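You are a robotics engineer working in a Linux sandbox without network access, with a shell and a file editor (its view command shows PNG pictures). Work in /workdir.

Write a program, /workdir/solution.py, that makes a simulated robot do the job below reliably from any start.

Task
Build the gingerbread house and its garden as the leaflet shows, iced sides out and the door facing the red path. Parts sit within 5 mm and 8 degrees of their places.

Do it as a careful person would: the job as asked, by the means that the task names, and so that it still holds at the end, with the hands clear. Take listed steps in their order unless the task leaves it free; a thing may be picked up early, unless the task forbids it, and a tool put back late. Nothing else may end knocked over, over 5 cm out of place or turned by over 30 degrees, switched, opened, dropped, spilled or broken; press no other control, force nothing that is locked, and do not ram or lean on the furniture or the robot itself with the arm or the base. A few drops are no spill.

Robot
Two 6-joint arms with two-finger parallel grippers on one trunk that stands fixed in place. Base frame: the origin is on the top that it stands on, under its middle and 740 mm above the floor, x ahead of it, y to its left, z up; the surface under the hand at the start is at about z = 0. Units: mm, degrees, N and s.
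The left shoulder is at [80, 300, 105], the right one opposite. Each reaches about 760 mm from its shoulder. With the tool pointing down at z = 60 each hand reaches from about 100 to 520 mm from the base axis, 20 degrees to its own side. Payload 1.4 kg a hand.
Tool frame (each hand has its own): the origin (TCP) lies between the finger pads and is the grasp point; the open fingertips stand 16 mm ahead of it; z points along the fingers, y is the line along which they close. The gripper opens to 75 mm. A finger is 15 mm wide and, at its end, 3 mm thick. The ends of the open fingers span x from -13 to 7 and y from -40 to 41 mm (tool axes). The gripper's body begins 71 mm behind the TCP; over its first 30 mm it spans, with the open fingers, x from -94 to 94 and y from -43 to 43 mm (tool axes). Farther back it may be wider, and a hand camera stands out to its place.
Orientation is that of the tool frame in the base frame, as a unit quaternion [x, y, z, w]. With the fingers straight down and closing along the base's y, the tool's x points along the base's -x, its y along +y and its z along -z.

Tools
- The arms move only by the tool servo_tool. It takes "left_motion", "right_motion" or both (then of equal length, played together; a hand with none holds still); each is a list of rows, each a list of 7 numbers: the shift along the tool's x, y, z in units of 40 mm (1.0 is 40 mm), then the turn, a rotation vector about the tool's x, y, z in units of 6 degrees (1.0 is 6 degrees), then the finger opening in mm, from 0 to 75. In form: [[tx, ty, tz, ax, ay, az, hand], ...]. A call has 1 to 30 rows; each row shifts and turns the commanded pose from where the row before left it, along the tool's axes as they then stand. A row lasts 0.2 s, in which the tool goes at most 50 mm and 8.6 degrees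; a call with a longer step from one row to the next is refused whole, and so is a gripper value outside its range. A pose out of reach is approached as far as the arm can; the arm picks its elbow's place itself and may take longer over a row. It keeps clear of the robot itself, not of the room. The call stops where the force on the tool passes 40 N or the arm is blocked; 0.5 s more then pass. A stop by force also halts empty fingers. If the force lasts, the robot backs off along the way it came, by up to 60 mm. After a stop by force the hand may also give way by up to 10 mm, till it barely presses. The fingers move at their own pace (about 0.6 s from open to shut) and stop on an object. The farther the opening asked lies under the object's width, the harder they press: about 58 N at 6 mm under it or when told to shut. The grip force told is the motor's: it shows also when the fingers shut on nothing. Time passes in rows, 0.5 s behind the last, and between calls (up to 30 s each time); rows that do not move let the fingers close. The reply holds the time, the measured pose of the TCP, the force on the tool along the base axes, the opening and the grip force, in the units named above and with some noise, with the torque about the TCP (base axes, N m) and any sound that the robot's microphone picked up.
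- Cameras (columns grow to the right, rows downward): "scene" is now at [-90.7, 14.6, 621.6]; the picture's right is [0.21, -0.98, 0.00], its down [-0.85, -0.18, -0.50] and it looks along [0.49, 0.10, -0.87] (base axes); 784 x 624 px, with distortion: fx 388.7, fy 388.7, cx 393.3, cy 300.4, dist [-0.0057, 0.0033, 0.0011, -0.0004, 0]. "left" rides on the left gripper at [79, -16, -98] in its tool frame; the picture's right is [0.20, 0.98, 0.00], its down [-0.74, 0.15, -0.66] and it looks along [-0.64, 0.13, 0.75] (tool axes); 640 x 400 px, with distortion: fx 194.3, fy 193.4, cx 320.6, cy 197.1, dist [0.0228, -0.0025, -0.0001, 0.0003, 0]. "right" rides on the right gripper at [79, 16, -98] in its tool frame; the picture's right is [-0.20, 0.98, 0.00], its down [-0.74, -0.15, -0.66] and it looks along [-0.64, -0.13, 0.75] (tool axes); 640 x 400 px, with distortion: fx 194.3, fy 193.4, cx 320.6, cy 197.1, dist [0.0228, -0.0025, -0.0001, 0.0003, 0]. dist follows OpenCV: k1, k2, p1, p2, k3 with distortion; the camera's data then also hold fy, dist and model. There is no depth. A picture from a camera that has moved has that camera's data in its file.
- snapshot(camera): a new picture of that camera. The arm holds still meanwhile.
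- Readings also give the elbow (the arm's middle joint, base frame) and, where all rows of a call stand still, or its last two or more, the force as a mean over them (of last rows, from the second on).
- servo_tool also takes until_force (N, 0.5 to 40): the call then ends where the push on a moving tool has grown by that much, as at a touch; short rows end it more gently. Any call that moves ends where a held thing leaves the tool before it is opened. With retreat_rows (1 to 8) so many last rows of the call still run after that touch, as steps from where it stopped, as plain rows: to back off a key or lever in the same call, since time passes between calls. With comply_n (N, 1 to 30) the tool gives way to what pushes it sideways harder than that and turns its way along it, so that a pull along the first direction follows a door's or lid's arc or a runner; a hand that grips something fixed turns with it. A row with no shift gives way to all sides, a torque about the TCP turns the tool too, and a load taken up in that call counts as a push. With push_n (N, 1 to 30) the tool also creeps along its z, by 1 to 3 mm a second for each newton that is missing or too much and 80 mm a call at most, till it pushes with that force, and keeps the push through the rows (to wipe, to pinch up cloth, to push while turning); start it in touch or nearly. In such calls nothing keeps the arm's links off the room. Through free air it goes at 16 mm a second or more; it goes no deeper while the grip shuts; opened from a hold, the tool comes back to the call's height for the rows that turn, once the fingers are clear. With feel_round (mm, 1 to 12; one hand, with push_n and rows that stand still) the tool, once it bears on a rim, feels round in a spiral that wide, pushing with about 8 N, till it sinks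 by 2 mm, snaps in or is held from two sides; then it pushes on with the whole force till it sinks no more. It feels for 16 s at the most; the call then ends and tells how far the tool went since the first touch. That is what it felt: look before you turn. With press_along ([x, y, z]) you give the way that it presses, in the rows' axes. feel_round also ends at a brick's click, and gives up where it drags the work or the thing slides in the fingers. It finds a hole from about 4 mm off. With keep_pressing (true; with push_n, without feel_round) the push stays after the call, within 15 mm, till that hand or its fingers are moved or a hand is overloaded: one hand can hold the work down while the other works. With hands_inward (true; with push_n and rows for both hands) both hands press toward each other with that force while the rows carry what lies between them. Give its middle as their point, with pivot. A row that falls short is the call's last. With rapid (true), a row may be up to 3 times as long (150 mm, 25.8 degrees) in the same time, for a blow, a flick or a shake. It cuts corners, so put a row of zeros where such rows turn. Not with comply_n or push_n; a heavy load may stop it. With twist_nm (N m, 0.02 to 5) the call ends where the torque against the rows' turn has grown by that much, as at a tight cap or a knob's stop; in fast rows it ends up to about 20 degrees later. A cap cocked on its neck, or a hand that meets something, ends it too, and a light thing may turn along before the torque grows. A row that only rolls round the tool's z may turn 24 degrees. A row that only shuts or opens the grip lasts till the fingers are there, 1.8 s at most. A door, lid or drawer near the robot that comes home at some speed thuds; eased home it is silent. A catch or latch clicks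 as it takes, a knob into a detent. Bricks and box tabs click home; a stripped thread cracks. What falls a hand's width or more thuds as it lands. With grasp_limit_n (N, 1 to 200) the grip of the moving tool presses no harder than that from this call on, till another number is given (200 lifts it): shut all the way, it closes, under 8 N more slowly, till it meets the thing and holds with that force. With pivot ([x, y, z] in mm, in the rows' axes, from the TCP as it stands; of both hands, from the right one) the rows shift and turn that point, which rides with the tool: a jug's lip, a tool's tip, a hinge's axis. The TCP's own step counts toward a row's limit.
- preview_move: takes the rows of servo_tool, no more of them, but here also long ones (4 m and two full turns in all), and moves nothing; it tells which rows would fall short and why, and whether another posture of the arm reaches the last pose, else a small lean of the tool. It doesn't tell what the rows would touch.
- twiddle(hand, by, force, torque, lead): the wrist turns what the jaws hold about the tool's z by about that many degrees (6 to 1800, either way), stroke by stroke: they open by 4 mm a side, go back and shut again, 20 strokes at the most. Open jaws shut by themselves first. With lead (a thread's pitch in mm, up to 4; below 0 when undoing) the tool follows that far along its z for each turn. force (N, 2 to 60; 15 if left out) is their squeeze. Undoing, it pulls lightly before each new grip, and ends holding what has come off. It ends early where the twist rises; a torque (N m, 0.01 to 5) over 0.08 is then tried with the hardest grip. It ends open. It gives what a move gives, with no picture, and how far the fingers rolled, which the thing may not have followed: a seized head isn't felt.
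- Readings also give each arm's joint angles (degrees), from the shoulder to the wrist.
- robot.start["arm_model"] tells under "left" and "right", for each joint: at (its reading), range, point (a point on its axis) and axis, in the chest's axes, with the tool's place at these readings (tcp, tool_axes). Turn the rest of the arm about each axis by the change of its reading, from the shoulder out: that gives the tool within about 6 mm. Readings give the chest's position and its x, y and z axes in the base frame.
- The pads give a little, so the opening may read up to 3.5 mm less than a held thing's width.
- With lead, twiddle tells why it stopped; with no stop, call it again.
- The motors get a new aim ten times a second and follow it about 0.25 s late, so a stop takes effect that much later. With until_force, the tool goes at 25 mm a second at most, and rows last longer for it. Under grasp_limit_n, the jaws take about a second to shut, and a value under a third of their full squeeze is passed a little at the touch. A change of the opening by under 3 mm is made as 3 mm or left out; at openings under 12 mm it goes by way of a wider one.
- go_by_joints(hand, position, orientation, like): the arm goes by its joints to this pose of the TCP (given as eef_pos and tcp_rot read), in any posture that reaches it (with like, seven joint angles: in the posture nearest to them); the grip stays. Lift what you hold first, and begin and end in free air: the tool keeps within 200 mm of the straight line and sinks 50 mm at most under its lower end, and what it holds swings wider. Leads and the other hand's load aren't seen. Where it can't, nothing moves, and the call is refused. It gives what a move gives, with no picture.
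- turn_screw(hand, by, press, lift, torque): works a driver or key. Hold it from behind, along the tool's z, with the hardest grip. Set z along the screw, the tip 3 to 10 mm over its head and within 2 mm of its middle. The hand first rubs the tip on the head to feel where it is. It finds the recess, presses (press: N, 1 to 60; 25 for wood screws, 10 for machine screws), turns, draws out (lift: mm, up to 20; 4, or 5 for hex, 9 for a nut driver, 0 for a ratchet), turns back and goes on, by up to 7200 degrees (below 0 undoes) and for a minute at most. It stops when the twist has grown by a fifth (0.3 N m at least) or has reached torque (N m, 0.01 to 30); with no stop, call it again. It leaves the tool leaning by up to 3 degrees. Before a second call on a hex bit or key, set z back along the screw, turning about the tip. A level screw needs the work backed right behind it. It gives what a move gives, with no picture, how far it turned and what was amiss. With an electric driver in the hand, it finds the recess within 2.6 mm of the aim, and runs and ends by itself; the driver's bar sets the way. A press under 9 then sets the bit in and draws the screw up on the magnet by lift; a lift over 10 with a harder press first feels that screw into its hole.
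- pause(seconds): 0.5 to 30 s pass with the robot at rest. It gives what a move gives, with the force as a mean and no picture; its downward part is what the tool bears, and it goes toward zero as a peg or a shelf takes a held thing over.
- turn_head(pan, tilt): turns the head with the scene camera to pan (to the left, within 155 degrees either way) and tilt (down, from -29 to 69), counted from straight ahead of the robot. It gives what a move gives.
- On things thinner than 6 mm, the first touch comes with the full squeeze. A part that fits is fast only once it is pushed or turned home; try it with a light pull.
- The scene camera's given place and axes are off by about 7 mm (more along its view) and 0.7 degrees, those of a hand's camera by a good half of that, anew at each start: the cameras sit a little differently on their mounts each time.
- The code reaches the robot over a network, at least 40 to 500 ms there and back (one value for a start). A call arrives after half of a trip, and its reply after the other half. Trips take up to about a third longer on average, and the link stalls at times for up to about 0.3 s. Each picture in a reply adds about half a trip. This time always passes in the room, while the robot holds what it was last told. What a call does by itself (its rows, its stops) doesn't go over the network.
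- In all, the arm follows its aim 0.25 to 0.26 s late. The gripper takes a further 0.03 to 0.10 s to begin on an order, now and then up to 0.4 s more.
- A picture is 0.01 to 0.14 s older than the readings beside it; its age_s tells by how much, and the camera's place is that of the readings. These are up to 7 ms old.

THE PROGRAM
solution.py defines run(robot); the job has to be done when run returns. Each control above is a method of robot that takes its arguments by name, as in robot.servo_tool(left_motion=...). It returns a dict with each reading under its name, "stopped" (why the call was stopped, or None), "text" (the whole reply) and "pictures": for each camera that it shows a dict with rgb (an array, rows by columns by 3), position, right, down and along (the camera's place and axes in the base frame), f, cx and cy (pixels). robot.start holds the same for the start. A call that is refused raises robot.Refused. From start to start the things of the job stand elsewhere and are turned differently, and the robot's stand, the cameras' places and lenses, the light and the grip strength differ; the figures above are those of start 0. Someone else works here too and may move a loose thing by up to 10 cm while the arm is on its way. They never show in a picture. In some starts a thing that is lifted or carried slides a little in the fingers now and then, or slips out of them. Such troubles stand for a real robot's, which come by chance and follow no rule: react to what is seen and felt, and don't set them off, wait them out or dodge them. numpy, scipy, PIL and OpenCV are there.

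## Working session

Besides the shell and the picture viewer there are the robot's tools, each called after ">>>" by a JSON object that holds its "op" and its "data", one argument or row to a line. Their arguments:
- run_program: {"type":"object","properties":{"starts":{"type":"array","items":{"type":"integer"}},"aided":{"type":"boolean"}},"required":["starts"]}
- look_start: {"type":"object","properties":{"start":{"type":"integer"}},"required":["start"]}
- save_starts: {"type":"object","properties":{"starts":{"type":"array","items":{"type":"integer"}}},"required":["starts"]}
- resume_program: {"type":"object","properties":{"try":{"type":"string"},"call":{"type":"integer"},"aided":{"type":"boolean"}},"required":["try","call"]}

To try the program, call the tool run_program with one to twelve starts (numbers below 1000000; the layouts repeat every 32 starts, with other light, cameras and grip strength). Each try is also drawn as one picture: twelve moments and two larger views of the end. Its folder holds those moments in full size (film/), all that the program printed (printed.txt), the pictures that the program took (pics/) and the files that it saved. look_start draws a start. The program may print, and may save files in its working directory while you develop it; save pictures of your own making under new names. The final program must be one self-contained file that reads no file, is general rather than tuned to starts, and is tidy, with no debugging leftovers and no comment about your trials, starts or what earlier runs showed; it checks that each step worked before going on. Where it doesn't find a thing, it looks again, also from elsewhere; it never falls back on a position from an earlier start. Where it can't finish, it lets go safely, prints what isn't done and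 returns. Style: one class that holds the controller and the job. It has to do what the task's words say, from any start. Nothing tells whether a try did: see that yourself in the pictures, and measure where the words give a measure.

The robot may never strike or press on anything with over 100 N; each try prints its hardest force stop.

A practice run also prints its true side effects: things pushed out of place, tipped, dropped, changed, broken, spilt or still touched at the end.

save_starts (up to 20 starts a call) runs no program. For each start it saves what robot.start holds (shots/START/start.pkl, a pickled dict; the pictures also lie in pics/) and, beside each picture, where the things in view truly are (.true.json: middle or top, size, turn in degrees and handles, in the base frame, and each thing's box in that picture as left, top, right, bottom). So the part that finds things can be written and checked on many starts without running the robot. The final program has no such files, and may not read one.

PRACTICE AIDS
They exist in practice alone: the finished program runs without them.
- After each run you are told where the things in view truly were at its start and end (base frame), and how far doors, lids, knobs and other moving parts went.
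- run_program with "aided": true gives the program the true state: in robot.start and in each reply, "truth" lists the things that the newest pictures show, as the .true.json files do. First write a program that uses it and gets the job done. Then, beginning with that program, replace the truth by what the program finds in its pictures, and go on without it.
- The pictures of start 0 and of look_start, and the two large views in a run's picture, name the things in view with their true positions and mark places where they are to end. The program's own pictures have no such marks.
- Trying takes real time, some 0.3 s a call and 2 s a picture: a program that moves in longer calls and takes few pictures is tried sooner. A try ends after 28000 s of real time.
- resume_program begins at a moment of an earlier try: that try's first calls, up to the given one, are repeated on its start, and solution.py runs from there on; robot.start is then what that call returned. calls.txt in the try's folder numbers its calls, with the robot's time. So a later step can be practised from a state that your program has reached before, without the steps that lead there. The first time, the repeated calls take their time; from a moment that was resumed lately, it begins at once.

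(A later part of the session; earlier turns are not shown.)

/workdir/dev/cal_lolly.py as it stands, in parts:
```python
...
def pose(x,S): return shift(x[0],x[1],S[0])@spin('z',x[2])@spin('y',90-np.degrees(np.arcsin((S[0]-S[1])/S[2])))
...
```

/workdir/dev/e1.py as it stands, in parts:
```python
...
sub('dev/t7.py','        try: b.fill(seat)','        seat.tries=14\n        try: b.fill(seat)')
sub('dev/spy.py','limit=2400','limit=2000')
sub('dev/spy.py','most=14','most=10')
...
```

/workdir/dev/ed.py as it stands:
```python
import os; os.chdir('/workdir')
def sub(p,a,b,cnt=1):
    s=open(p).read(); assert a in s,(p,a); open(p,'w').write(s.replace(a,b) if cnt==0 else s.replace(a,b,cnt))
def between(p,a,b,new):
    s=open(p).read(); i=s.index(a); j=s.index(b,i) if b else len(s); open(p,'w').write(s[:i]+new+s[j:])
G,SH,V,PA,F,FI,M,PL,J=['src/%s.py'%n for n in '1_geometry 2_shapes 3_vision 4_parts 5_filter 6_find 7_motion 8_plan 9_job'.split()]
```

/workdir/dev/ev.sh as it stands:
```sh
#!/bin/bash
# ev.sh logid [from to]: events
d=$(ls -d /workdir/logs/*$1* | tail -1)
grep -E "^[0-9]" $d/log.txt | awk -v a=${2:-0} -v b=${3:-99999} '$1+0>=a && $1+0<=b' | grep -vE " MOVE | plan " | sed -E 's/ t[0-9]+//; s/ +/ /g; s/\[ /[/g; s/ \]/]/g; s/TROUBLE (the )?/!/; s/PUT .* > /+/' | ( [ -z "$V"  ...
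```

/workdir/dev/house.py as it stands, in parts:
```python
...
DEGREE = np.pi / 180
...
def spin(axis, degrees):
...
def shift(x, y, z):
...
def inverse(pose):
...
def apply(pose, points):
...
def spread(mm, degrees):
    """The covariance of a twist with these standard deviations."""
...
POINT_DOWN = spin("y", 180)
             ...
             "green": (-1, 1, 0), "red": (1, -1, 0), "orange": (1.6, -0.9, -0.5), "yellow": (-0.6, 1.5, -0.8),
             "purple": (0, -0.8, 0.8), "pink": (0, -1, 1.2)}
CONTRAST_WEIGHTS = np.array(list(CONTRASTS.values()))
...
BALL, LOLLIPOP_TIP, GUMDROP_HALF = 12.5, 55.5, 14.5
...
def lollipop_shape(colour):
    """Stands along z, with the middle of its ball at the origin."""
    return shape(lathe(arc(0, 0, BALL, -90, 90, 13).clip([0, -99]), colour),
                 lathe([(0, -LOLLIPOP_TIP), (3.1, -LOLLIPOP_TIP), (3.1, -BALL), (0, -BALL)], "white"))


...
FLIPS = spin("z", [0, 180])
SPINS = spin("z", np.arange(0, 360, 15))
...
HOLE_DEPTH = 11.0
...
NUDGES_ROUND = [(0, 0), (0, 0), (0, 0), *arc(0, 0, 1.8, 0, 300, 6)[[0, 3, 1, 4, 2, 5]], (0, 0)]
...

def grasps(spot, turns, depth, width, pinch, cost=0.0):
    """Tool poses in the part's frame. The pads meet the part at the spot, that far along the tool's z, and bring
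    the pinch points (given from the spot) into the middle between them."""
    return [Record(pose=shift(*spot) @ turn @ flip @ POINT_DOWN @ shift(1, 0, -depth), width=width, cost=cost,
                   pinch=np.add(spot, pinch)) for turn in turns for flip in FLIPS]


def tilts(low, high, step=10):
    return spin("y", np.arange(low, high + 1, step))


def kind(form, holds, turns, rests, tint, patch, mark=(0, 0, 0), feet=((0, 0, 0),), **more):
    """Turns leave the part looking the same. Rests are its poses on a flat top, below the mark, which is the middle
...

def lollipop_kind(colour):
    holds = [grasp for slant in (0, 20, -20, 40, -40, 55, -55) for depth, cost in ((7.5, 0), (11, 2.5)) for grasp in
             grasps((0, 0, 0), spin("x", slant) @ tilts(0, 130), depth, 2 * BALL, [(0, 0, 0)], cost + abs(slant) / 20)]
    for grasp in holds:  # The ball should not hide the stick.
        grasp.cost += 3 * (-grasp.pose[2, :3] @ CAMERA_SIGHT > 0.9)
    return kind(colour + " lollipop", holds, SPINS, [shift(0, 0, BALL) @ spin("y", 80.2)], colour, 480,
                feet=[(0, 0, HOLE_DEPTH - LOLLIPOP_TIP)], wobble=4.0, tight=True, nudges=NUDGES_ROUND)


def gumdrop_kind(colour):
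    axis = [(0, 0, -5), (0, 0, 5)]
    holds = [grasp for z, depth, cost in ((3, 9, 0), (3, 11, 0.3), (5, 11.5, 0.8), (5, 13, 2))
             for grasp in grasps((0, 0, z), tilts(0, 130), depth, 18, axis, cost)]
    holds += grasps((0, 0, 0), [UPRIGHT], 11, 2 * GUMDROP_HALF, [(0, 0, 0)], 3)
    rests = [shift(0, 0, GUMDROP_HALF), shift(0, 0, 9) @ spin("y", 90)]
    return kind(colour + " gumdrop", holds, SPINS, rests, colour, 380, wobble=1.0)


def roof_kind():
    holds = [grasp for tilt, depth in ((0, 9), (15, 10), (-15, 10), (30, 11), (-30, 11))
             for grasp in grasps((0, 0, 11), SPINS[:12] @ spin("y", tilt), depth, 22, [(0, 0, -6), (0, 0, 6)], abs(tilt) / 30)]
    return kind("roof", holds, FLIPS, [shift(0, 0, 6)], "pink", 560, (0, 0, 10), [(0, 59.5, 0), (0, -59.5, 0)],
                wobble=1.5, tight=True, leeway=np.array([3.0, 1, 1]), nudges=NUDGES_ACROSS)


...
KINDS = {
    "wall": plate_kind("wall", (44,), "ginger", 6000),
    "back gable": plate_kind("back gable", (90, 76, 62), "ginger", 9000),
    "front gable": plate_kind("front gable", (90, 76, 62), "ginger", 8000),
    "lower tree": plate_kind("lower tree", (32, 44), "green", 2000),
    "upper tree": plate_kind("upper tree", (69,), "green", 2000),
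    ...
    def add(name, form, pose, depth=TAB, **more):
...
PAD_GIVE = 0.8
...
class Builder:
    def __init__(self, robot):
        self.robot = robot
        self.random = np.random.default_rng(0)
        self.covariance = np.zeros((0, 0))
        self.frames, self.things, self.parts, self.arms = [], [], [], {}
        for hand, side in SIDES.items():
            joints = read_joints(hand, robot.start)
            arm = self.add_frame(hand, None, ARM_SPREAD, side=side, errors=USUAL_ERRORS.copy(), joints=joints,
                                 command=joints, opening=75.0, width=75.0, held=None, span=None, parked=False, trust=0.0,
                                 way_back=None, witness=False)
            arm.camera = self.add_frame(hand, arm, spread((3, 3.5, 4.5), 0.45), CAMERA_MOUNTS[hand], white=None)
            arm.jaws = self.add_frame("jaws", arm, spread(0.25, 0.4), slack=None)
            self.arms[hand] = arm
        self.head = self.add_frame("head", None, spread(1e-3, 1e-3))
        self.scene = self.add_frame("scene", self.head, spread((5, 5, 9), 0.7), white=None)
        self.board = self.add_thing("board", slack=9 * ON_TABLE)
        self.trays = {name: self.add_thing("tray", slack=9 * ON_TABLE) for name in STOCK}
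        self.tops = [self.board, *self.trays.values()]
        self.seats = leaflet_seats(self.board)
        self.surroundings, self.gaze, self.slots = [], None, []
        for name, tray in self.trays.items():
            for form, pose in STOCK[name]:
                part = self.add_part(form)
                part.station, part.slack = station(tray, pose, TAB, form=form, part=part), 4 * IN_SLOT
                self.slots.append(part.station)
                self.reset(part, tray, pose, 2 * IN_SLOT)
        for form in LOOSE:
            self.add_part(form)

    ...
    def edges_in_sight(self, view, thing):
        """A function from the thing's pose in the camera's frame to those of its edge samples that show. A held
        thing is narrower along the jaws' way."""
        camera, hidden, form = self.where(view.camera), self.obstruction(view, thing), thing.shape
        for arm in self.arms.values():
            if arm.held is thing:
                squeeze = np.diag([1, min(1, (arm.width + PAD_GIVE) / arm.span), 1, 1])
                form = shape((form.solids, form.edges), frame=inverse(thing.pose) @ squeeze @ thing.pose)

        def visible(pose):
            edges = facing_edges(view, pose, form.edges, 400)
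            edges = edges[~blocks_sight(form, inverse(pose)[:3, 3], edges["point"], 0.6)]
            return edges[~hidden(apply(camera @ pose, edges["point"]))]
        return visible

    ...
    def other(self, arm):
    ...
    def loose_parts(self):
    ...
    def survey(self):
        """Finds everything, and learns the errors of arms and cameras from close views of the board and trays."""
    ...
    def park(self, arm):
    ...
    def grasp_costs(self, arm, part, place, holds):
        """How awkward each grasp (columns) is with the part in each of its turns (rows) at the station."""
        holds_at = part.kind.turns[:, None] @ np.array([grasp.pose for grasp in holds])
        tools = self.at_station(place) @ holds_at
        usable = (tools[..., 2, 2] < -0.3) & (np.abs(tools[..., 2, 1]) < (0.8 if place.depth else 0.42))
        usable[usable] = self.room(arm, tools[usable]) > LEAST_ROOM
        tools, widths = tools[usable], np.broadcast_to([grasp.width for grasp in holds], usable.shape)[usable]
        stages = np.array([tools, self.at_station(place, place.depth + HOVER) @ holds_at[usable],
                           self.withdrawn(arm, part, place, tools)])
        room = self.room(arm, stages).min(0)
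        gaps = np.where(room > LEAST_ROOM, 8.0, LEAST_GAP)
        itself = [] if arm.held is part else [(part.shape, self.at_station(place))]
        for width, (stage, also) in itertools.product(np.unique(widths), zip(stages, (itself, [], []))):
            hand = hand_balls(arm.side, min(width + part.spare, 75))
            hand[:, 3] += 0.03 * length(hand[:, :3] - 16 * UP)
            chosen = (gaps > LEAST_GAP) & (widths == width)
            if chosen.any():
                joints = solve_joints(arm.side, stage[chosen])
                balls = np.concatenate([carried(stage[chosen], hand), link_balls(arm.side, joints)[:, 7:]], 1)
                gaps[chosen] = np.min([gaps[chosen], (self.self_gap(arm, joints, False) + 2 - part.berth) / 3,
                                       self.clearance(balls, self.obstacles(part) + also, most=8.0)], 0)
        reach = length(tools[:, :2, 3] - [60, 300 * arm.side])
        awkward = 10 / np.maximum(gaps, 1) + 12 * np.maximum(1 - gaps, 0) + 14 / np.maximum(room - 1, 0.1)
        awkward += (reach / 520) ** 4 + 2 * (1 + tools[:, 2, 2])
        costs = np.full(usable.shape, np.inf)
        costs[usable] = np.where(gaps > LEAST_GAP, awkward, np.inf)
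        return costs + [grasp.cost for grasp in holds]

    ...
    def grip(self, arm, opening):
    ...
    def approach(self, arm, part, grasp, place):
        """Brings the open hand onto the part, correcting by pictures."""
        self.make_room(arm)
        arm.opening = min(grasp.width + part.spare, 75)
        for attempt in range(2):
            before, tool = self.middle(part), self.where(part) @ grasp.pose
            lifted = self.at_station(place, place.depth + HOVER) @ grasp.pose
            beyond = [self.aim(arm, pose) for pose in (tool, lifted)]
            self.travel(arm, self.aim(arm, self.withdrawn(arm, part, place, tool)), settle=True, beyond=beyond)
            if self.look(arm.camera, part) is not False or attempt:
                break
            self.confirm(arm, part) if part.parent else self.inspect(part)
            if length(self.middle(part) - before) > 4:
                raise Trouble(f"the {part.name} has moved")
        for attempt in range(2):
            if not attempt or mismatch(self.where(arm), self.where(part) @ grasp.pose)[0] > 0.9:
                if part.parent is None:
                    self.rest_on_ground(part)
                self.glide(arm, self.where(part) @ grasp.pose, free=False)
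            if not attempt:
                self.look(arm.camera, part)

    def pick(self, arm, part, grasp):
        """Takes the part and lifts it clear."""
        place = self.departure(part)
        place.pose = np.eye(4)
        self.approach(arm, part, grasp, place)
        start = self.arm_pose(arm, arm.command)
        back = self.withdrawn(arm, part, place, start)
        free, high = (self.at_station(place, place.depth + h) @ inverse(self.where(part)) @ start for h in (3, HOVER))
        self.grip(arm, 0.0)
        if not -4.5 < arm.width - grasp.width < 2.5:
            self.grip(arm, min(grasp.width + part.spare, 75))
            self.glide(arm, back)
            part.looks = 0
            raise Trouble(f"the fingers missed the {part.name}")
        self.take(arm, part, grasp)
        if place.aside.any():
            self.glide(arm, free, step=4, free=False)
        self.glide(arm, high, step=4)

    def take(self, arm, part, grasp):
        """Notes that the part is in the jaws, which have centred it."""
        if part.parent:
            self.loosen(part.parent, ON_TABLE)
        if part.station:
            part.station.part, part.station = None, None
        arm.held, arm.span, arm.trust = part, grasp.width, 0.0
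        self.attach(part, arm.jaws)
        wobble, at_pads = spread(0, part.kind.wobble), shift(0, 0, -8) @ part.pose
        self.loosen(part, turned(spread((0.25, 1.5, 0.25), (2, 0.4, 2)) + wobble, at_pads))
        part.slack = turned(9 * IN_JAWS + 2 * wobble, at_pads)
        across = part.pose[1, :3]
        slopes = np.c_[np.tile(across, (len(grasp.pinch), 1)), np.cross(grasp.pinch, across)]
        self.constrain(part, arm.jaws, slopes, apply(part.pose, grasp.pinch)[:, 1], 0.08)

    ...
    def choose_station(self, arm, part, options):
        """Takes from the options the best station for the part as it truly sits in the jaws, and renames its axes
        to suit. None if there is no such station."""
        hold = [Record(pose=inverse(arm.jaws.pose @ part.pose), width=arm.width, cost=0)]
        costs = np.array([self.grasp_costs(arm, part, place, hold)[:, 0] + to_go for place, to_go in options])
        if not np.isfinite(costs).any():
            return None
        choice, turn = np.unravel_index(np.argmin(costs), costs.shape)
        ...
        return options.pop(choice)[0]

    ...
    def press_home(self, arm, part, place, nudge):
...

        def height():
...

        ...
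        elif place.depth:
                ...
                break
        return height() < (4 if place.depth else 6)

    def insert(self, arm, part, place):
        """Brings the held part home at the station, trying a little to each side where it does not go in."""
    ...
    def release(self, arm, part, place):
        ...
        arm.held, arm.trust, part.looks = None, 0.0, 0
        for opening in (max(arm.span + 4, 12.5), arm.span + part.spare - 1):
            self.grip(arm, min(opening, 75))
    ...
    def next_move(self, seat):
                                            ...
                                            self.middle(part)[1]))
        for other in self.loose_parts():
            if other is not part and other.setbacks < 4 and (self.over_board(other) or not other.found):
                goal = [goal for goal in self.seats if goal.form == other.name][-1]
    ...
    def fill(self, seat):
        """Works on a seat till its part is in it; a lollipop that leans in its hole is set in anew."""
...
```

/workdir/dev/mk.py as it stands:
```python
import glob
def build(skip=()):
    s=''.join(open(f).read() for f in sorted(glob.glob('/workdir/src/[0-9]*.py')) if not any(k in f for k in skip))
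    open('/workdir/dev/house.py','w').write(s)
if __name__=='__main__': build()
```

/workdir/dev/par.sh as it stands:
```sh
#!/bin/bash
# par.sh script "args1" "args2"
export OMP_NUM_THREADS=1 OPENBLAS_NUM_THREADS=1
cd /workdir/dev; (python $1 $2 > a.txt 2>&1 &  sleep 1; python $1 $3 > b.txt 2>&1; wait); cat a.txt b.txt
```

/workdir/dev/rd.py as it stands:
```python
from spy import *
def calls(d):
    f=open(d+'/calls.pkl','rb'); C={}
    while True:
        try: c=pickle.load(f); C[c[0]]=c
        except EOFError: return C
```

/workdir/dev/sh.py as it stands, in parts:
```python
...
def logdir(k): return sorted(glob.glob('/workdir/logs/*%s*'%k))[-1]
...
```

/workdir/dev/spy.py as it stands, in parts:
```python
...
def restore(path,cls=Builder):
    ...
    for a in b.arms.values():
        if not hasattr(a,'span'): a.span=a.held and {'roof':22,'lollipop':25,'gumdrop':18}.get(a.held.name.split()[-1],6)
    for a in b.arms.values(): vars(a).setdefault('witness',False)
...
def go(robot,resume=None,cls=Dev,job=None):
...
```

View /tmp/v.png

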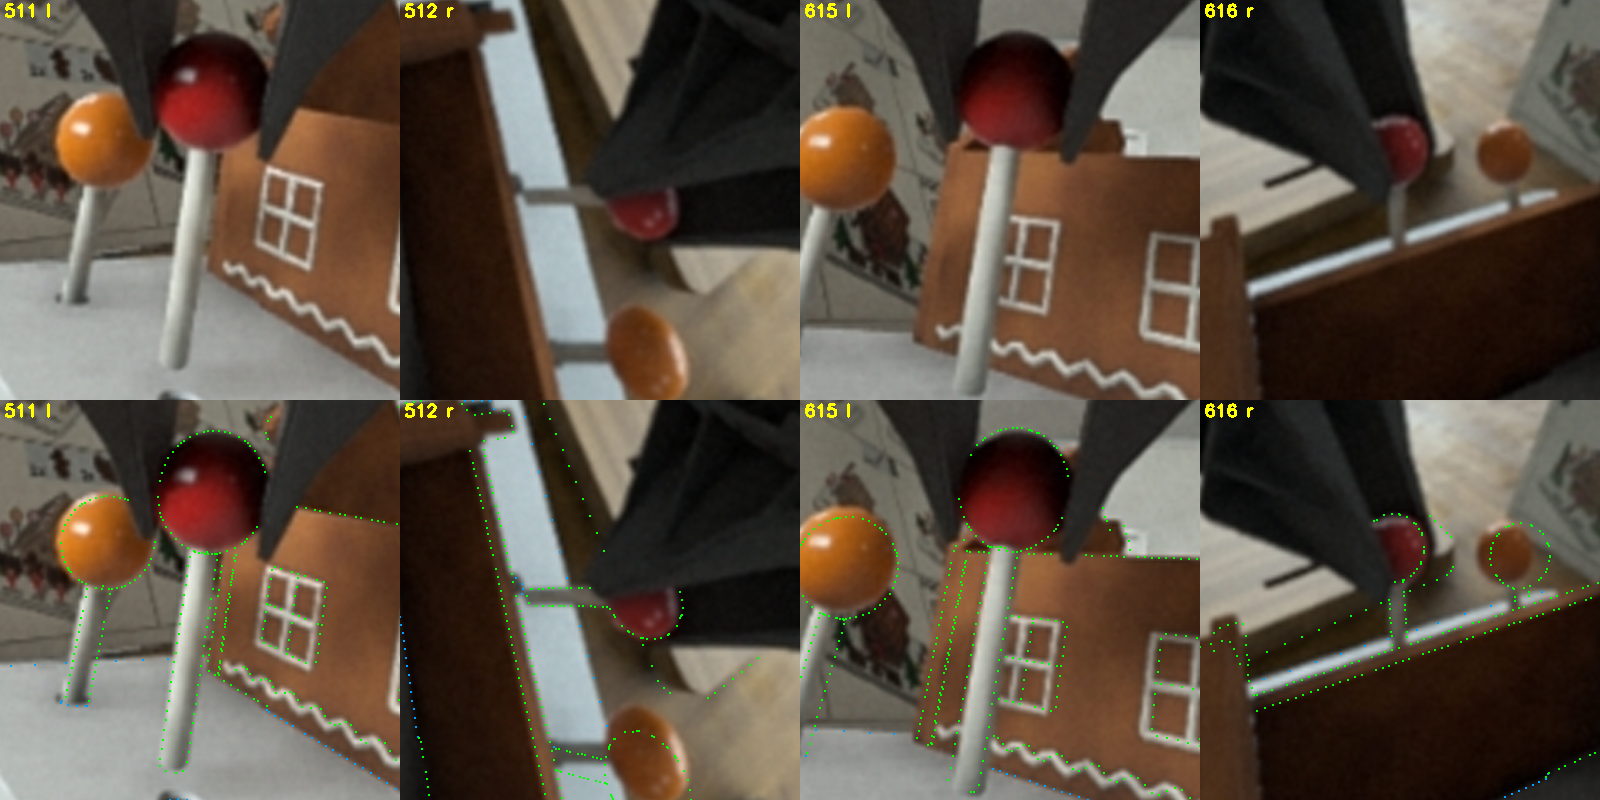

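```bash
cd /workdir/dev; cp -r ../src /tmp/src_ctx9; cp -r ../src ../src_ctx9_backup; python - <<'E'
from ed import *
sub(SH,'''"purple": (0, -0.8, 0.8), "pink": (0, -1, 1.2)}''','''"purple": (0, -0.8, 0.8), "pink": (0, -1, 1.2), "grey": (-0.7, 0, 0.7)}''')
sub(SH,'''(3.1, -BALL), (0, -BALL)], "white"))''','''(3.1, -BALL), (0, -BALL)], "grey"))''')
between(PA,'def grasps(','def tilts(','''def grasps(spot, turns, depth, width, pinch, cost=0.0, unfit=0.0, girth=0.0):
    """Tool poses in the part's frame. The pads meet the part at the spot, that far along the tool's z, and bring
    the pinch points (given from the spot) into the middle between them. A grasp costs more for seating the part if
    it is unfit for that. The open jaws have to pass the part's girth."""
    return [Record(pose=shift(*spot) @ turn @ flip @ POINT_DOWN @ shift(1, 0, -depth), width=width, cost=cost, unfit=unfit,
                   girth=max(girth, width), pinch=np.add(spot, pinch)) for turn in turns for flip in FLIPS]


''')
between(PA,'def lollipop_kind(','def gumdrop_kind(','''def lollipop_kind(colour):
    """The ball turns in the jaws, so it is seated by its stick, with the ball just in front of the fingers."""
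    holds = [grasp for slant in (0, 25, -25, 50, -50) for grasp in
             grasps((0, 0, 0), spin("x", slant) @ tilts(0, 130, 13), 9, 2 * BALL, [(0, 0, 0)], 2 + abs(slant) / 20, np.inf)]
    for tilt, depth in ((32, 16), (36, 15.5), (40, 15), (44, 14.5), (48, 14.5), (53, 14), (65, 13), (80, 12), (95, 11)):
        spot = (0, 0, -21 / np.sin(tilt * DEGREE))
        holds += grasps(spot, [spin("y", tilt)], depth, 6.2, [(0, 0, 0), (0, 0, 10)], abs(tilt - 44) / 20, girth=2 * BALL)[:1]
    return kind(colour + " lollipop", holds, SPINS, [shift(0, 0, BALL) @ spin("y", 80.2)], colour, 480,
                feet=[(0, 0, HOLE_DEPTH - LOLLIPOP_TIP)], nudges=NUDGES_ROUND)


''')
between(PA,'def roof_kind(','    return kind("roof"','''def roof_kind():
    """The grip narrows the whole panel, so its slots meet the pegs only if the jaws close across it."""
    holds = [grasp for tilt, depth in ((0, 9), (15, 10), (-15, 10), (30, 11), (-30, 11)) for turn in range(-90, 90, 15)
             for grasp in grasps((0, 0, 11), [spin("z", 90 + turn) @ spin("y", tilt)], depth, 22, [(0, 0, -6), (0, 0, 6)],
                                 abs(tilt) / 30, {0: 0, 15: 2, 30: 25}.get(abs(turn), np.inf))]
''')
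sub(PL,'''tools, widths = tools[usable], np.broadcast_to([grasp.width for grasp in holds], usable.shape)[usable]''','''tools, widths = tools[usable], np.broadcast_to([grasp.girth for grasp in holds], usable.shape)[usable]''')
sub(PL,'''        return costs + [grasp.cost for grasp in holds]''','''        seating = place.depth and place.parent is not part
        return costs + [grasp.cost + (grasp.unfit if seating else 0) for grasp in holds]''')
sub(J,'arm.opening = min(grasp.width + part.spare, 75)','arm.opening = min(grasp.girth + part.spare, 75)')
sub(J,'self.grip(arm, min(grasp.width + part.spare, 75))','self.grip(arm, min(grasp.girth + part.spare, 75))')
sub(J,'arm.held, arm.span, arm.trust = part, grasp.width, 0.0','arm.held, arm.grasp, arm.trust = part, grasp, 0.0')
sub(J,'hold = [Record(pose=inverse(arm.jaws.pose @ part.pose), width=arm.width, cost=0)]','hold = [Record(**{**vars(arm.grasp), "pose": inverse(arm.jaws.pose @ part.pose)})]')
sub(J,'(max(arm.span + 4, 12.5), arm.span + part.spare - 1)','(max(arm.grasp.width + 4, 12.5), arm.grasp.girth + part.spare - 1)')
sub(F,'held=None, span=None,','held=None, grasp=None,')
sub(F,'(arm.width + PAD_GIVE) / arm.span','(arm.width + PAD_GIVE) / arm.grasp.width')
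# wobble per grasp: a single pinch point lets the part turn any way
sub(J,'wobble, at_pads = spread(0, part.kind.wobble), shift(0, 0, -8) @ part.pose','wobble, at_pads = spread(0, part.kind.wobble + 4 * (len(grasp.pinch) == 1)), shift(0, 0, -8) @ part.pose')
sub(J,'''        for other in self.loose_parts():
            if other is not part and''','''        for other in sorted(self.loose_parts(), key=lambda other: other.found):
            if other is not part and''')
sub(J,'return height() < (4 if place.depth else 6)','return height() < (4 if place.depth else 10)')
sub('dev/spy.py','''        if not hasattr(a,'span'): a.span=a.held and {'roof':22,'lollipop':25,'gumdrop':18}.get(a.held.name.split()[-1],6)''','''        if not hasattr(a,'grasp'): a.grasp=Record(width=getattr(a,'span',6),girth=getattr(a,'span',6),unfit=0,cost=0)''')
E
python mk.py; python - <<'E'
import sys; sys.path.insert(0,'/workdir/dev')
from spy import *
for g in KINDS['red lollipop'].grasps:
    if g.unfit==0:
        P=inverse(g.pose); v=-P[:3,2]; print('ball',P[:3,3],'a',np.degrees(np.arctan2(v[0],v[2])).round(), 'tip',apply(P,np.array([0,0,-55.5])))
print(len(KINDS['red lollipop'].grasps))
print([(round(abs(g.pose[1,1]),2),g.unfit) for g in KINDS['roof'].grasps[:24:2]])
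E
Q= ./par.sh t7.py "0 1 2" "3 4 5" | grep -oE "^[0-9]+ |(redloll|orangel|roof):[^ ]* |![^(]*|time.*" | tr '\n' ' ' | sed 's/plan [0-9]* /&\n/g'
```

```text
ball [ 20.    0.  -17.6] a -32.0 tip [[-9.4  0.  29.5]]
ball [ 20.    0.  -13.4] a -36.0 tip [[-12.6   0.   31.5]]
ball [ 20.   0. -10.] a -40.0 tip [[-15.7   0.   32.5]]
ball [20.   0.  -7.2] a -44.0 tip [[-18.6   0.   32.7]]
ball [20.   0.  -4.4] a -48.0 tip [[-21.2   0.   32.7]]
ball [20.   0.  -1.8] a -53.0 tip [[-24.3   0.   31.6]]
ball [20.   0.   3.2] a -65.0 tip [[-30.3   0.   26.7]]
ball [20.   0.   8.3] a -80.0 tip [[-34.7   0.   17.9]]
ball [20.   0.  12.8] a -95.0 tip [[-35.3   0.    8. ]]
101
[(np.float64(1.0), inf), (np.float64(0.97), inf), (np.float64(0.87), inf), (np.float64(0.71), inf), (np.float64(0.5), 25), (np.float64(0.26), 2), (np.float64(0.0), 0), (np.float64(0.26), 2), (np.float64(0.5), 25), (np.float64(0.71), inf), (np.float64(0.87), inf), (np.float64(0.97), inf)]
0  roof:L25(9>0)~T  orangel:r37(18>24)~T  orangel:l27(41>40)  redloll:l33(16>2)~T  redloll:l27(41>40)  roof:l10(5>47)  roof:r9(1>45)  time 65 plan 55 
1  roof:l24(2>0)~T  orangel:R97(24>46)~T  orangel:l35(1>0)~T  orangel:l28(40>40)  redloll:r39(8>5)~T  redloll:l27(41>40)  roof:l11(11>47)  roof:r8(1>45)  time 76 plan 64 
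2  orangel:l17(40>40)  redloll:R40(18>0)~T  redloll:r30(40>40)  roof:l8(10>45)  roof:r9(10>45)  time 40 plan 30 
3  roof:l25(1>0)~T  orangel:r34(22>15)~T  orangel:l27(41>40)  redloll:R50(36>37)~T  redloll:l27(40>40)  roof:l9(1>45)  roof:r9(0>45)  time 78 plan 67 
4  orangel:l12(42>40)  redloll:l34(2>2)~T  redloll:r29(41>40)  roof:l9(0>45)  roof:r9(0>45)  time 41 plan 31 
5  roof:r25(0>0)~T  orangel:r15(40>40)  redloll:r17(40>40)  !the right arm would meet the robot  roof:l11(15>47)  roof:r10(15>47)  time 16 plan 6 
```

```bash
cd /workdir
cat > solution.py <<'E'
import sys; sys.path.insert(0,'/workdir/dev')
from spy import *
def job(b):
    b.robot.limit=420
    b.survey()
    for seat in b.seats:
        if 'lolli' in seat.form: seat.tries=14; b.fill(seat)
    for a in b.arms.values(): b.park(a)
def run(robot): go(robot,job=job)
E
```

```text
(no output)
```

>>> {"op": "run_program", "data": {
  "starts": [42,40,33,34,36,37],
  "aided": true
}}

```text
start 42: the program ran to its end; ended at 778 s after 421 calls; force stops 0; side effects: ginger lolly orange broken; picture: runs/022_start42/film.png
truly, at the start (base frame, mm): snow board middle [339.0, 171.0, 9.0], turned -103.0 degrees; front gable middle [401.0, 570.0, 68.0], turned -2.0 degrees; side wall middle [397.0, 443.0, 40.0], turned -2.0 degrees; roof panel middle [231.0, 152.0, 31.0], turned -153.0 degrees; lower tree half middle [457.0, -39.0, 39.0], turned 0.0 degrees; upper tree half middle [457.0, -167.0, 45.0], turned 0.0 degrees; garden fence middle [381.0, -39.0, 27.0], turned 0.0 degrees; back gable middle [399.0, 507.0, 68.0], turned -2.0 degrees; side wall middle [394.0, 379.0, 40.0], turned -2.0 degrees; roof panel middle [206.0, 601.0, 29.0], turned -154.0 degrees; lower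 tree half middle [457.0, -103.0, 39.0], turned 0.0 degrees; upper tree half middle [457.0, -231.0, 45.0], turned 0.0 degrees; garden fence middle [381.0, -103.0, 27.0], turned 0.0 degrees; gingerbread man middle [381.0, -167.0, 37.0], turned 0.0 degrees; candy stick middle [235.0, -135.0, 26.0], turned -90.0 degrees; red lollipop middle [577.0, -153.0, 8.0], turned 81.0 degrees
truly, at the end (base frame, mm): snow board middle [340.0, 171.0, 9.0], turned -103.0 degrees; front gable middle [401.0, 570.0, 68.0], turned -2.0 degrees; side wall middle [397.0, 443.0, 40.0], turned -2.0 degrees; roof panel middle [108.0, 98.0, 13.0], turned -108.0 degrees; lower tree half middle [457.0, -39.0, 39.0], turned 0.0 degrees; upper tree half middle [457.0, -167.0, 45.0], turned 0.0 degrees; garden fence middle [381.0, -39.0, 27.0], turned 0.0 degrees; back gable middle [399.0, 507.0, 68.0], turned -2.0 degrees; side wall middle [394.0, 379.0, 40.0], turned -2.0 degrees; roof panel middle [206.0, 601.0, 29.0], turned -154.0 degrees; lower tree half middle [457.0, -103.0, 39.0], turned 0.0 degrees; upper tree half middle [457.0, -231.0, 45.0], turned 0.0 degrees; garden fence middle [381.0, -103.0, 27.0], turned 0.0 degrees; gingerbread man middle [381.0, -167.0, 37.0], turned 0.0 degrees; candy stick middle [236.0, -174.0, 26.0], turned -90.0 degrees; red lollipop middle [577.0, -153.0, 8.0], turned 81.0 degrees
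LOG /workdir/logs/31024944_10801
eturn "would meet" not in self.robot.preview_move(**self.rows(arm, path[picks]))["text"]
                               ~~~~~~~~~~~~~~~~~~~~~~~^^^^^^^^^^^^^^^^^^^^^^^^^^^^^^^
  File "/workdir/dev/spy.py", line 40, in call
    if s.n>s.limit: raise Abort()
                    ^^^^^^^^^^^^^
spy.Abort

EMPTY ['left wall', 'right wall', 'back gable', 'front gable', 'red lollipop', 'green gumdrop', 'purple gumdrop', 'yellow gumdrop', 'left roof panel', 'right roof panel', 'candy stick', 'left lower tree half', 'right lower tree half', 'left upper tree half', 'right upper tree half', 'left fence', 'right fence', 'gingerbread man'] real 1038

start 40: the program ran to its end; ended at 782 s after 421 calls; force stops 0; side effects: ginger lolly red broken; ginger lolly orange broken; picture: runs/022_start40/film.png
truly, at the start (base frame, mm): snow board middle [337.0, 169.0, 9.0], turned -90.0 degrees; front gable middle [425.0, 561.0, 68.0], turned -5.0 degrees; side wall middle [414.0, 434.0, 40.0], turned -5.0 degrees; roof panel middle [330.0, 227.0, 31.0], turned -163.0 degrees; lower tree half middle [457.0, -39.0, 39.0], turned 0.0 degrees; upper tree half middle [457.0, -167.0, 45.0], turned 0.0 degrees; garden fence middle [381.0, -39.0, 27.0], turned 0.0 degrees; back gable middle [419.0, 498.0, 68.0], turned -5.0 degrees; side wall middle [408.0, 371.0, 40.0], turned -5.0 degrees; roof panel middle [167.0, 522.0, 25.0], turned -163.0 degrees; lower tree half middle [457.0, -103.0, 39.0], turned 0.0 degrees; upper tree half middle [457.0, -231.0, 45.0], turned 0.0 degrees; garden fence middle [381.0, -103.0, 27.0], turned 0.0 degrees; gingerbread man middle [381.0, -167.0, 37.0], turned 0.0 degrees; candy stick middle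 [235.0, -135.0, 26.0], turned -90.0 degrees; red lollipop middle [327.0, -276.0, 16.0], turned 37.0 degrees
truly, at the end (base frame, mm): snow board middle [337.0, 169.0, 9.0], turned -90.0 degrees; front gable middle [425.0, 561.0, 68.0], turned -5.0 degrees; side wall middle [414.0, 434.0, 40.0], turned -5.0 degrees; roof panel middle [151.0, 68.0, 13.0], turned 28.0 degrees; lower tree half middle [457.0, -39.0, 39.0], turned 0.0 degrees; upper tree half middle [457.0, -167.0, 45.0], turned 0.0 degrees; garden fence middle [381.0, -39.0, 27.0], turned 0.0 degrees; back gable middle [419.0, 498.0, 68.0], turned -5.0 degrees; side wall middle [408.0, 371.0, 40.0], turned -5.0 degrees; roof panel middle [167.0, 522.0, 25.0], turned -163.0 degrees; lower tree half middle [457.0, -103.0, 39.0], turned 0.0 degrees; upper tree half middle [457.0, -231.0, 45.0], turned 0.0 degrees; garden fence middle [381.0, -103.0, 27.0], turned 0.0 degrees; gingerbread man middle [381.0, -167.0, 37.0], turned 0.0 degrees; candy stick middle [235.0, -135.0, 26.0], turned -90.0 degrees; red lollipop middle [356.0, 282.0, 40.0], turned -168.0 degrees
LOG /workdir/logs/31024942_10782
eturn "would meet" not in self.robot.preview_move(**self.rows(arm, path[picks]))["text"]
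                               ~~~~~~~~~~~~~~~~~~~~~~~^^^^^^^^^^^^^^^^^^^^^^^^^^^^^^^
  File "/workdir/dev/spy.py", line 40, in call
    if s.n>s.limit: raise Abort()
                    ^^^^^^^^^^^^^
spy.Abort

EMPTY ['left wall', 'right wall', 'back gable', 'front gable', 'red lollipop', 'green gumdrop', 'purple gumdrop', 'yellow gumdrop', 'left roof panel', 'right roof panel', 'candy stick', 'left lower tree half', 'right lower tree half', 'left upper tree half', 'right upper tree half', 'left fence', 'right fence', 'gingerbread man'] real 1144

start 33: the program ran to its end; ended at 794 s after 350 calls; force stops 0; side effects: ginger lolly red broken; picture: runs/022_start33/film.png
truly, at the start (base frame, mm): snow board middle [308.0, 167.0, 9.0], turned -93.0 degrees; front gable middle [416.0, 550.0, 68.0], turned -3.0 degrees; side wall middle [409.0, 424.0, 40.0], turned -3.0 degrees; roof panel middle [236.0, 312.0, 30.0], turned -133.0 degrees; lower tree half middle [457.0, -39.0, 39.0], turned 0.0 degrees; upper tree half middle [457.0, -167.0, 45.0], turned 0.0 degrees; garden fence middle [381.0, -39.0, 27.0], turned 0.0 degrees; back gable middle [412.0, 488.0, 68.0], turned -3.0 degrees; side wall middle [405.0, 360.0, 40.0], turned -3.0 degrees; roof panel middle [216.0, 613.0, 26.0], turned -135.0 degrees; lower tree half middle [457.0, -103.0, 39.0], turned 0.0 degrees; upper tree half middle [457.0, -231.0, 45.0], turned 0.0 degrees; garden fence middle [381.0, -103.0, 27.0], turned 0.0 degrees; gingerbread man middle [381.0, -167.0, 37.0], turned 0.0 degrees; candy stick middle [235.0, -135.0, 26.0], turned -90.0 degrees; red lollipop middle [427.0, -279.0, 16.0], turned -35.0 degrees
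truly, at the end (base frame, mm): snow board middle [308.0, 167.0, 9.0], turned -93.0 degrees; front gable middle [416.0, 550.0, 68.0], turned -3.0 degrees; side wall middle [409.0, 424.0, 40.0], turned -3.0 degrees; roof panel middle [117.0, 82.0, 13.0], turned -157.0 degrees; lower tree half middle [457.0, -39.0, 39.0], turned 0.0 degrees; upper tree half middle [457.0, -167.0, 45.0], turned 0.0 degrees; garden fence middle [381.0, -39.0, 27.0], turned 0.0 degrees; back gable middle [412.0, 488.0, 68.0], turned -3.0 degrees; side wall middle [405.0, 360.0, 40.0], turned -3.0 degrees; roof panel middle [216.0, 613.0, 26.0], turned -135.0 degrees; lower tree half middle [457.0, -103.0, 39.0], turned 0.0 degrees; upper tree half middle [457.0, -231.0, 45.0], turned 0.0 degrees; garden fence middle [381.0, -103.0, 27.0], turned 0.0 degrees; gingerbread man middle [381.0, -167.0, 37.0], turned 0.0 degrees; candy stick middle [235.0, -135.0, 26.0], turned -90.0 degrees; red lollipop middle [340.0, 273.0, 40.0], turned 4.0 degrees
LOG /workdir/logs/31024944_10795
EMPTY ['left wall', 'right wall', 'back gable', 'front gable', 'red lollipop', 'green gumdrop', 'purple gumdrop', 'yellow gumdrop', 'left roof panel', 'right roof panel', 'candy stick', 'left lower tree half', 'right lower tree half', 'left upper tree half', 'right upper tree half', 'left fence', 'right fence', 'gingerbread man'] real 940

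start 34: the program ran to its end; ended at 949 s after 421 calls; force stops 0; side effects: ginger lolly orange broken; picture: runs/022_start34/film.png
truly, at the start (base frame, mm): snow board middle [327.0, -120.0, 9.0], turned -92.0 degrees; front gable middle [426.0, 266.0, 68.0], turned -2.0 degrees; side wall middle [421.0, 140.0, 40.0], turned -2.0 degrees; roof panel middle [161.0, 89.0, 25.0], turned 31.0 degrees; lower tree half middle [457.0, -339.0, 39.0], turned 0.0 degrees; upper tree half middle [457.0, -467.0, 45.0], turned 0.0 degrees; garden fence middle [381.0, -339.0, 27.0], turned 0.0 degrees; back gable middle [424.0, 204.0, 68.0], turned -2.0 degrees; side wall middle [419.0, 76.0, 40.0], turned -2.0 degrees; roof panel middle [234.0, 312.0, 28.0], turned 178.0 degrees; lower tree half middle [457.0, -403.0, 39.0], turned 0.0 degrees; upper tree half middle [457.0, -531.0, 45.0], turned 0.0 degrees; garden fence middle [381.0, -403.0, 27.0], turned 0.0 degrees; gingerbread man middle [381.0, -467.0, 37.0], turned 0.0 degrees; candy stick middle [235.0, -435.0, 26.0], turned -90.0 degrees; red lollipop middle [490.0, -634.0, 8.0], turned 140.0 degrees
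truly, at the end (base frame, mm): snow board middle [328.0, -119.0, 9.0], turned -92.0 degrees; front gable middle [426.0, 266.0, 68.0], turned -2.0 degrees; side wall middle [421.0, 140.0, 40.0], turned -2.0 degrees; roof panel middle [161.0, 89.0, 25.0], turned 31.0 degrees; lower tree half middle [457.0, -339.0, 39.0], turned 0.0 degrees; upper tree half middle [457.0, -467.0, 45.0], turned 0.0 degrees; garden fence middle [381.0, -339.0, 27.0], turned 0.0 degrees; back gable middle [424.0, 204.0, 68.0], turned -2.0 degrees; side wall middle [419.0, 76.0, 40.0], turned -2.0 degrees; roof panel middle [234.0, 312.0, 28.0], turned 178.0 degrees; lower tree half middle [457.0, -403.0, 39.0], turned 0.0 degrees; upper tree half middle [457.0, -531.0, 45.0], turned 0.0 degrees; garden fence middle [381.0, -403.0, 27.0], turned 0.0 degrees; gingerbread man middle [381.0, -467.0, 37.0], turned 0.0 degrees; candy stick middle [235.0, -435.0, 26.0], turned -90.0 degrees; red lollipop middle [490.0, -634.0, 8.0], turned 140.0 degrees
LOG /workdir/logs/31024945_10807
ir/dev/house.py", line 1107, in take_view
    picture = self.robot.snapshot(camera=camera.name)["pictures"][camera.name]
              ~~~~~~~~~~~~~~~~~~~^^^^^^^^^^^^^^^^^^^^
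  File "/workdir/dev/spy.py", line 40, in call
    if s.n>s.limit: raise Abort()
                    ^^^^^^^^^^^^^
spy.Abort

EMPTY ['left wall', 'right wall', 'back gable', 'front gable', 'orange lollipop', 'red lollipop', 'green gumdrop', 'purple gumdrop', 'yellow gumdrop', 'left roof panel', 'right roof panel', 'candy stick', 'left lower tree half', 'right lower tree half', 'left upper tree half', 'right upper tree half', 'left fence', 'right fence', 'gingerbread man'] real 1136

start 36: the program ran to its end; ended at 786 s after 387 calls; force stops 0; side effects: ginger lolly red broken; picture: runs/022_start36/film.png
truly, at the start (base frame, mm): snow board middle [353.0, -136.0, 9.0], turned -90.0 degrees; front gable middle [402.0, 274.0, 68.0], turned -4.0 degrees; side wall middle [392.0, 147.0, 40.0], turned -4.0 degrees; roof panel middle [243.0, -95.0, 30.0], turned 76.0 degrees; lower tree half middle [457.0, -339.0, 39.0], turned 0.0 degrees; upper tree half middle [457.0, -467.0, 45.0], turned 0.0 degrees; garden fence middle [381.0, -339.0, 27.0], turned 0.0 degrees; back gable middle [397.0, 211.0, 68.0], turned -4.0 degrees; side wall middle [387.0, 84.0, 40.0], turned -4.0 degrees; roof panel middle [249.0, 255.0, 29.0], turned -94.0 degrees; lower tree half middle [457.0, -403.0, 39.0], turned 0.0 degrees; upper tree half middle [457.0, -531.0, 45.0], turned 0.0 degrees; garden fence middle [381.0, -403.0, 27.0], turned 0.0 degrees; gingerbread man middle [381.0, -467.0, 37.0], turned 0.0 degrees; candy stick middle [235.0, -435.0, 26.0], turned -90.0 degrees; red lollipop middle [343.0, -648.0, 8.0], turned 87.0 degrees
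truly, at the end (base frame, mm): snow board middle [353.0, -136.0, 9.0], turned -90.0 degrees; front gable middle [402.0, 274.0, 68.0], turned -4.0 degrees; side wall middle [392.0, 147.0, 40.0], turned -4.0 degrees; roof panel middle [178.0, -45.0, 13.0], turned -170.0 degrees; lower tree half middle [457.0, -339.0, 39.0], turned 0.0 degrees; upper tree half middle [457.0, -467.0, 45.0], turned 0.0 degrees; garden fence middle [381.0, -339.0, 27.0], turned 0.0 degrees; back gable middle [397.0, 211.0, 68.0], turned -4.0 degrees; side wall middle [387.0, 84.0, 40.0], turned -4.0 degrees; roof panel middle [249.0, 255.0, 29.0], turned -94.0 degrees; lower tree half middle [457.0, -403.0, 39.0], turned 0.0 degrees; upper tree half middle [457.0, -531.0, 45.0], turned 0.0 degrees; garden fence middle [381.0, -403.0, 27.0], turned 0.0 degrees; gingerbread man middle [381.0, -467.0, 37.0], turned 0.0 degrees; candy stick middle [235.0, -435.0, 26.0], turned -90.0 degrees; red lollipop middle [370.0, -26.0, 40.0], turned 63.0 degrees
LOG /workdir/logs/31025000_10819
EMPTY ['left wall', 'right wall', 'back gable', 'front gable', 'red lollipop', 'green gumdrop', 'purple gumdrop', 'yellow gumdrop', 'left roof panel', 'right roof panel', 'candy stick', 'left lower tree half', 'right lower tree half', 'left upper tree half', 'right upper tree half', 'left fence', 'right fence', 'gingerbread man'] real 941

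start 37: the program ran to its end; ended at 590 s after 350 calls; force stops 0; side effects: none; picture: runs/022_start37/film.png
truly, at the start (base frame, mm): snow board middle [356.0, -233.0, 9.0], turned -97.0 degrees; front gable middle [422.0, 179.0, 68.0], turned 1.0 degrees; side wall middle [424.0, 53.0, 40.0], turned 1.0 degrees; roof panel middle [395.0, -191.0, 31.0], turned -60.0 degrees; lower tree half middle [457.0, -439.0, 39.0], turned 0.0 degrees; upper tree half middle [457.0, -567.0, 45.0], turned 0.0 degrees; garden fence middle [381.0, -439.0, 27.0], turned 0.0 degrees; back gable middle [423.0, 117.0, 68.0], turned 1.0 degrees; side wall middle [426.0, -11.0, 40.0], turned 1.0 degrees; roof panel middle [206.0, 96.0, 29.0], turned -126.0 degrees; lower tree half middle [457.0, -503.0, 39.0], turned 0.0 degrees; upper tree half middle [457.0, -631.0, 45.0], turned 0.0 degrees; garden fence middle [381.0, -503.0, 27.0], turned 0.0 degrees; gingerbread man middle [381.0, -567.0, 37.0], turned 0.0 degrees; candy stick middle [235.0, -535.0, 26.0], turned -90.0 degrees; red lollipop middle [291.0, -731.0, 8.0], turned 36.0 degrees
truly, at the end (base frame, mm): snow board middle [356.0, -233.0, 9.0], turned -97.0 degrees; front gable middle [422.0, 179.0, 68.0], turned 1.0 degrees; side wall middle [424.0, 53.0, 40.0], turned 1.0 degrees; roof panel middle [165.0, -113.0, 13.0], turned 41.0 degrees; lower tree half middle [457.0, -439.0, 39.0], turned 0.0 degrees; upper tree half middle [457.0, -567.0, 45.0], turned 0.0 degrees; garden fence middle [381.0, -439.0, 27.0], turned 0.0 degrees; back gable middle [423.0, 117.0, 68.0], turned 1.0 degrees; side wall middle [426.0, -11.0, 40.0], turned 1.0 degrees; roof panel middle [206.0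, 96.0, 29.0], turned -126.0 degrees; lower tree half middle [457.0, -503.0, 39.0], turned 0.0 degrees; upper tree half middle [457.0, -631.0, 45.0], turned 0.0 degrees; garden fence middle [381.0, -503.0, 27.0], turned 0.0 degrees; gingerbread man middle [381.0, -567.0, 37.0], turned 0.0 degrees; candy stick middle [235.0, -535.0, 26.0], turned -90.0 degrees; red lollipop middle [389.0, -129.0, 40.0], turned 61.0 degrees
LOG /workdir/logs/31025001_10825
EMPTY ['left wall', 'right wall', 'back gable', 'front gable', 'green gumdrop', 'purple gumdrop', 'yellow gumdrop', 'left roof panel', 'right roof panel', 'candy stick', 'left lower tree half', 'right lower tree half', 'left upper tree half', 'right upper tree half', 'left fence', 'right fence', 'gingerbread man'] real 723
```

```bash
cd /workdir/dev; for l in 10801 10782 10795 10807 10819 10825; do echo "== $l"; V=1 ./ev.sh $l | cut -c1-900; grep -h TEXT ../runs/022_*/printed.txt | head -0; done; python - <<'E'
from sh import *
for k in '10801 10782 10795 10807 10819 10825'.split():
    C=calls(logdir(k)); s=''
    for n,c in C.items():
        if c[1]=='servo_tool' and 'grasp_limit_n' in c[2]:
            h=[x for x in c[2] if 'motion' in x][0].split('_')[0]
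            if c[2][h+'_motion'][0][6]==0: s+='%d %s w%.1f f%.0f; '%(n,h[0],c[3][h+'_gripper_width'],c[3][h+'_grip_force'])
    print(k,s)
E
grep -h TEXT ../runs/022_*/printed.txt | head
```

```text
== 10801
; 131 +table [0.2 -0.9 2.4 -0.1 0.1 -0.2]; 164 +table [-0.2 0.9 1. -0.4 0.2 0.7]; 203 +table [-0.9 2.3 -1.1 0. 0.4 1.3]; 240 HEMMED right 25x3; 309 +orange lollipop [-1.4 6.9 -0.2 -8.2 -1.8 -0.2]; 336 HEMMED right 21x3; 392 HEMMED right -0; 393 HEMMED right 18; 394 HEMMED right 22; 414 +orange lollipop [0. 0.8 -0.1 -1. 0. -0.1]; 421 END real 1038 cpu 119
== 10782
; 115 +table [1.8 -1.3 3.1 -0.3 0. -0.2]; 151 +table [-1. -0.7 0.9 -0.3 -0.1 -0.2]; 263 +orange lollipop [-1.9 7.6 -0.2 -8.9 -2.3 0.]; 290 +orange lollipop [1.6 8.2 0. -9.6 1.9 0.1]; 301 !orange lollipop has moved; 335 +table [-3.6 0.2 1.4 0. -0.6 0.4]; 419 !red lollipop does not sit in its place; 421 END real 1144 cpu 119
== 10795
; 115 +table [3.6 -4.7 2.1 -0.5 -0.6 -0.1]; 116 gone roof [222.5 657.9 6.4]; 153 +table [-0.1 -1.5 0.1 -0.1 0.2 1.]; 191 +orange lollipop [0.2 -0.6 -0.2 0.7 0.2 0.1]; 228 +table [0.8 0.7 0.5 -0.1 0. -1.]; 280 !red lollipop does not sit in its place; 287 !red lollipop is not where it was seenx8; 350 END real 940 cpu 122
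== 10807
; 92 +table [-0.8 1.5 0.9 -0. -0.8 1.1]; 132 +orange lollipop [7. -4.2 -0.1 4.7 8.8 0.]; 162 +orange lollipop [-5.3 -7.4 -0.1 8.8 -6.2 -0.1]; 171 !right arm cannot reach that farx2; 227 !orange lollipop does not sit in its place; 255 !no clear way for the right armx2; 284 HEMMED right -50; 284 !no clear way for the right armx3; 417 !orange lollipop does not sit in its place; 421 END real 1136 cpu 167
== 10819
; 117 +table [-1.1 -1.7 2. -0.3 0.4 0.1]; 217 +orange lollipop [0.8 -0.8 -0.1 1. 1. -0.1]; 254 +table [-2. -0.2 -0.5 -0. 0.3 0.6]; 255 gone yellow gumdrop [195.2 -444.5 28.8]; 309 !red lollipop does not sit in its place; 316 !red lollipop is not where it was seenx7; 387 END real 941 cpu 110
== 10825
; 146 +table [1.4 0.9 3.2 0.5 -0.7 -0.]; 183 +orange lollipop [-0.3 -0.5 -0.2 0.6 -0.3 -0.]; 192 !red lollipop is not where it was seenx2; 308 +table [-7.7 -0.3 0.5 -0.3 0. 1.4]; 348 +red lollipop [0.9 -0.8 -0.2 1. 1.1 0.2]; 350 END real 723 cpu 90
10801 117 l w19.9 f10; 151 r w21.4 f14; 185 l w21.1 f13; 220 l w4.1 f16; 317 l w4.2 f17; 
10782 98 l w20.5 f9; 134 r w4.5 f17; 171 l w4.2 f15; 271 l w3.8 f16; 320 r w22.4 f9; 357 l w4.8 f10; 
10795 98 l w20.2 f10; 135 r w22.7 f11; 173 l w4.6 f15; 210 r w21.0 f11; 250 l w3.6 f15; 
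10807 75 r w21.4 f10; 113 l w3.8 f16; 144 r w4.0 f17; 171 r w3.4 f45; 325 r w3.4 f16; 
10819 101 r w20.2 f11; 137 l w4.8 f17; 236 r w21.1 f16; 284 r w4.8 f10; 
10825 129 r w20.2 f10; 164 r w4.2 f15; 290 r w21.8 f11; 331 r w4.4 f16; 
```

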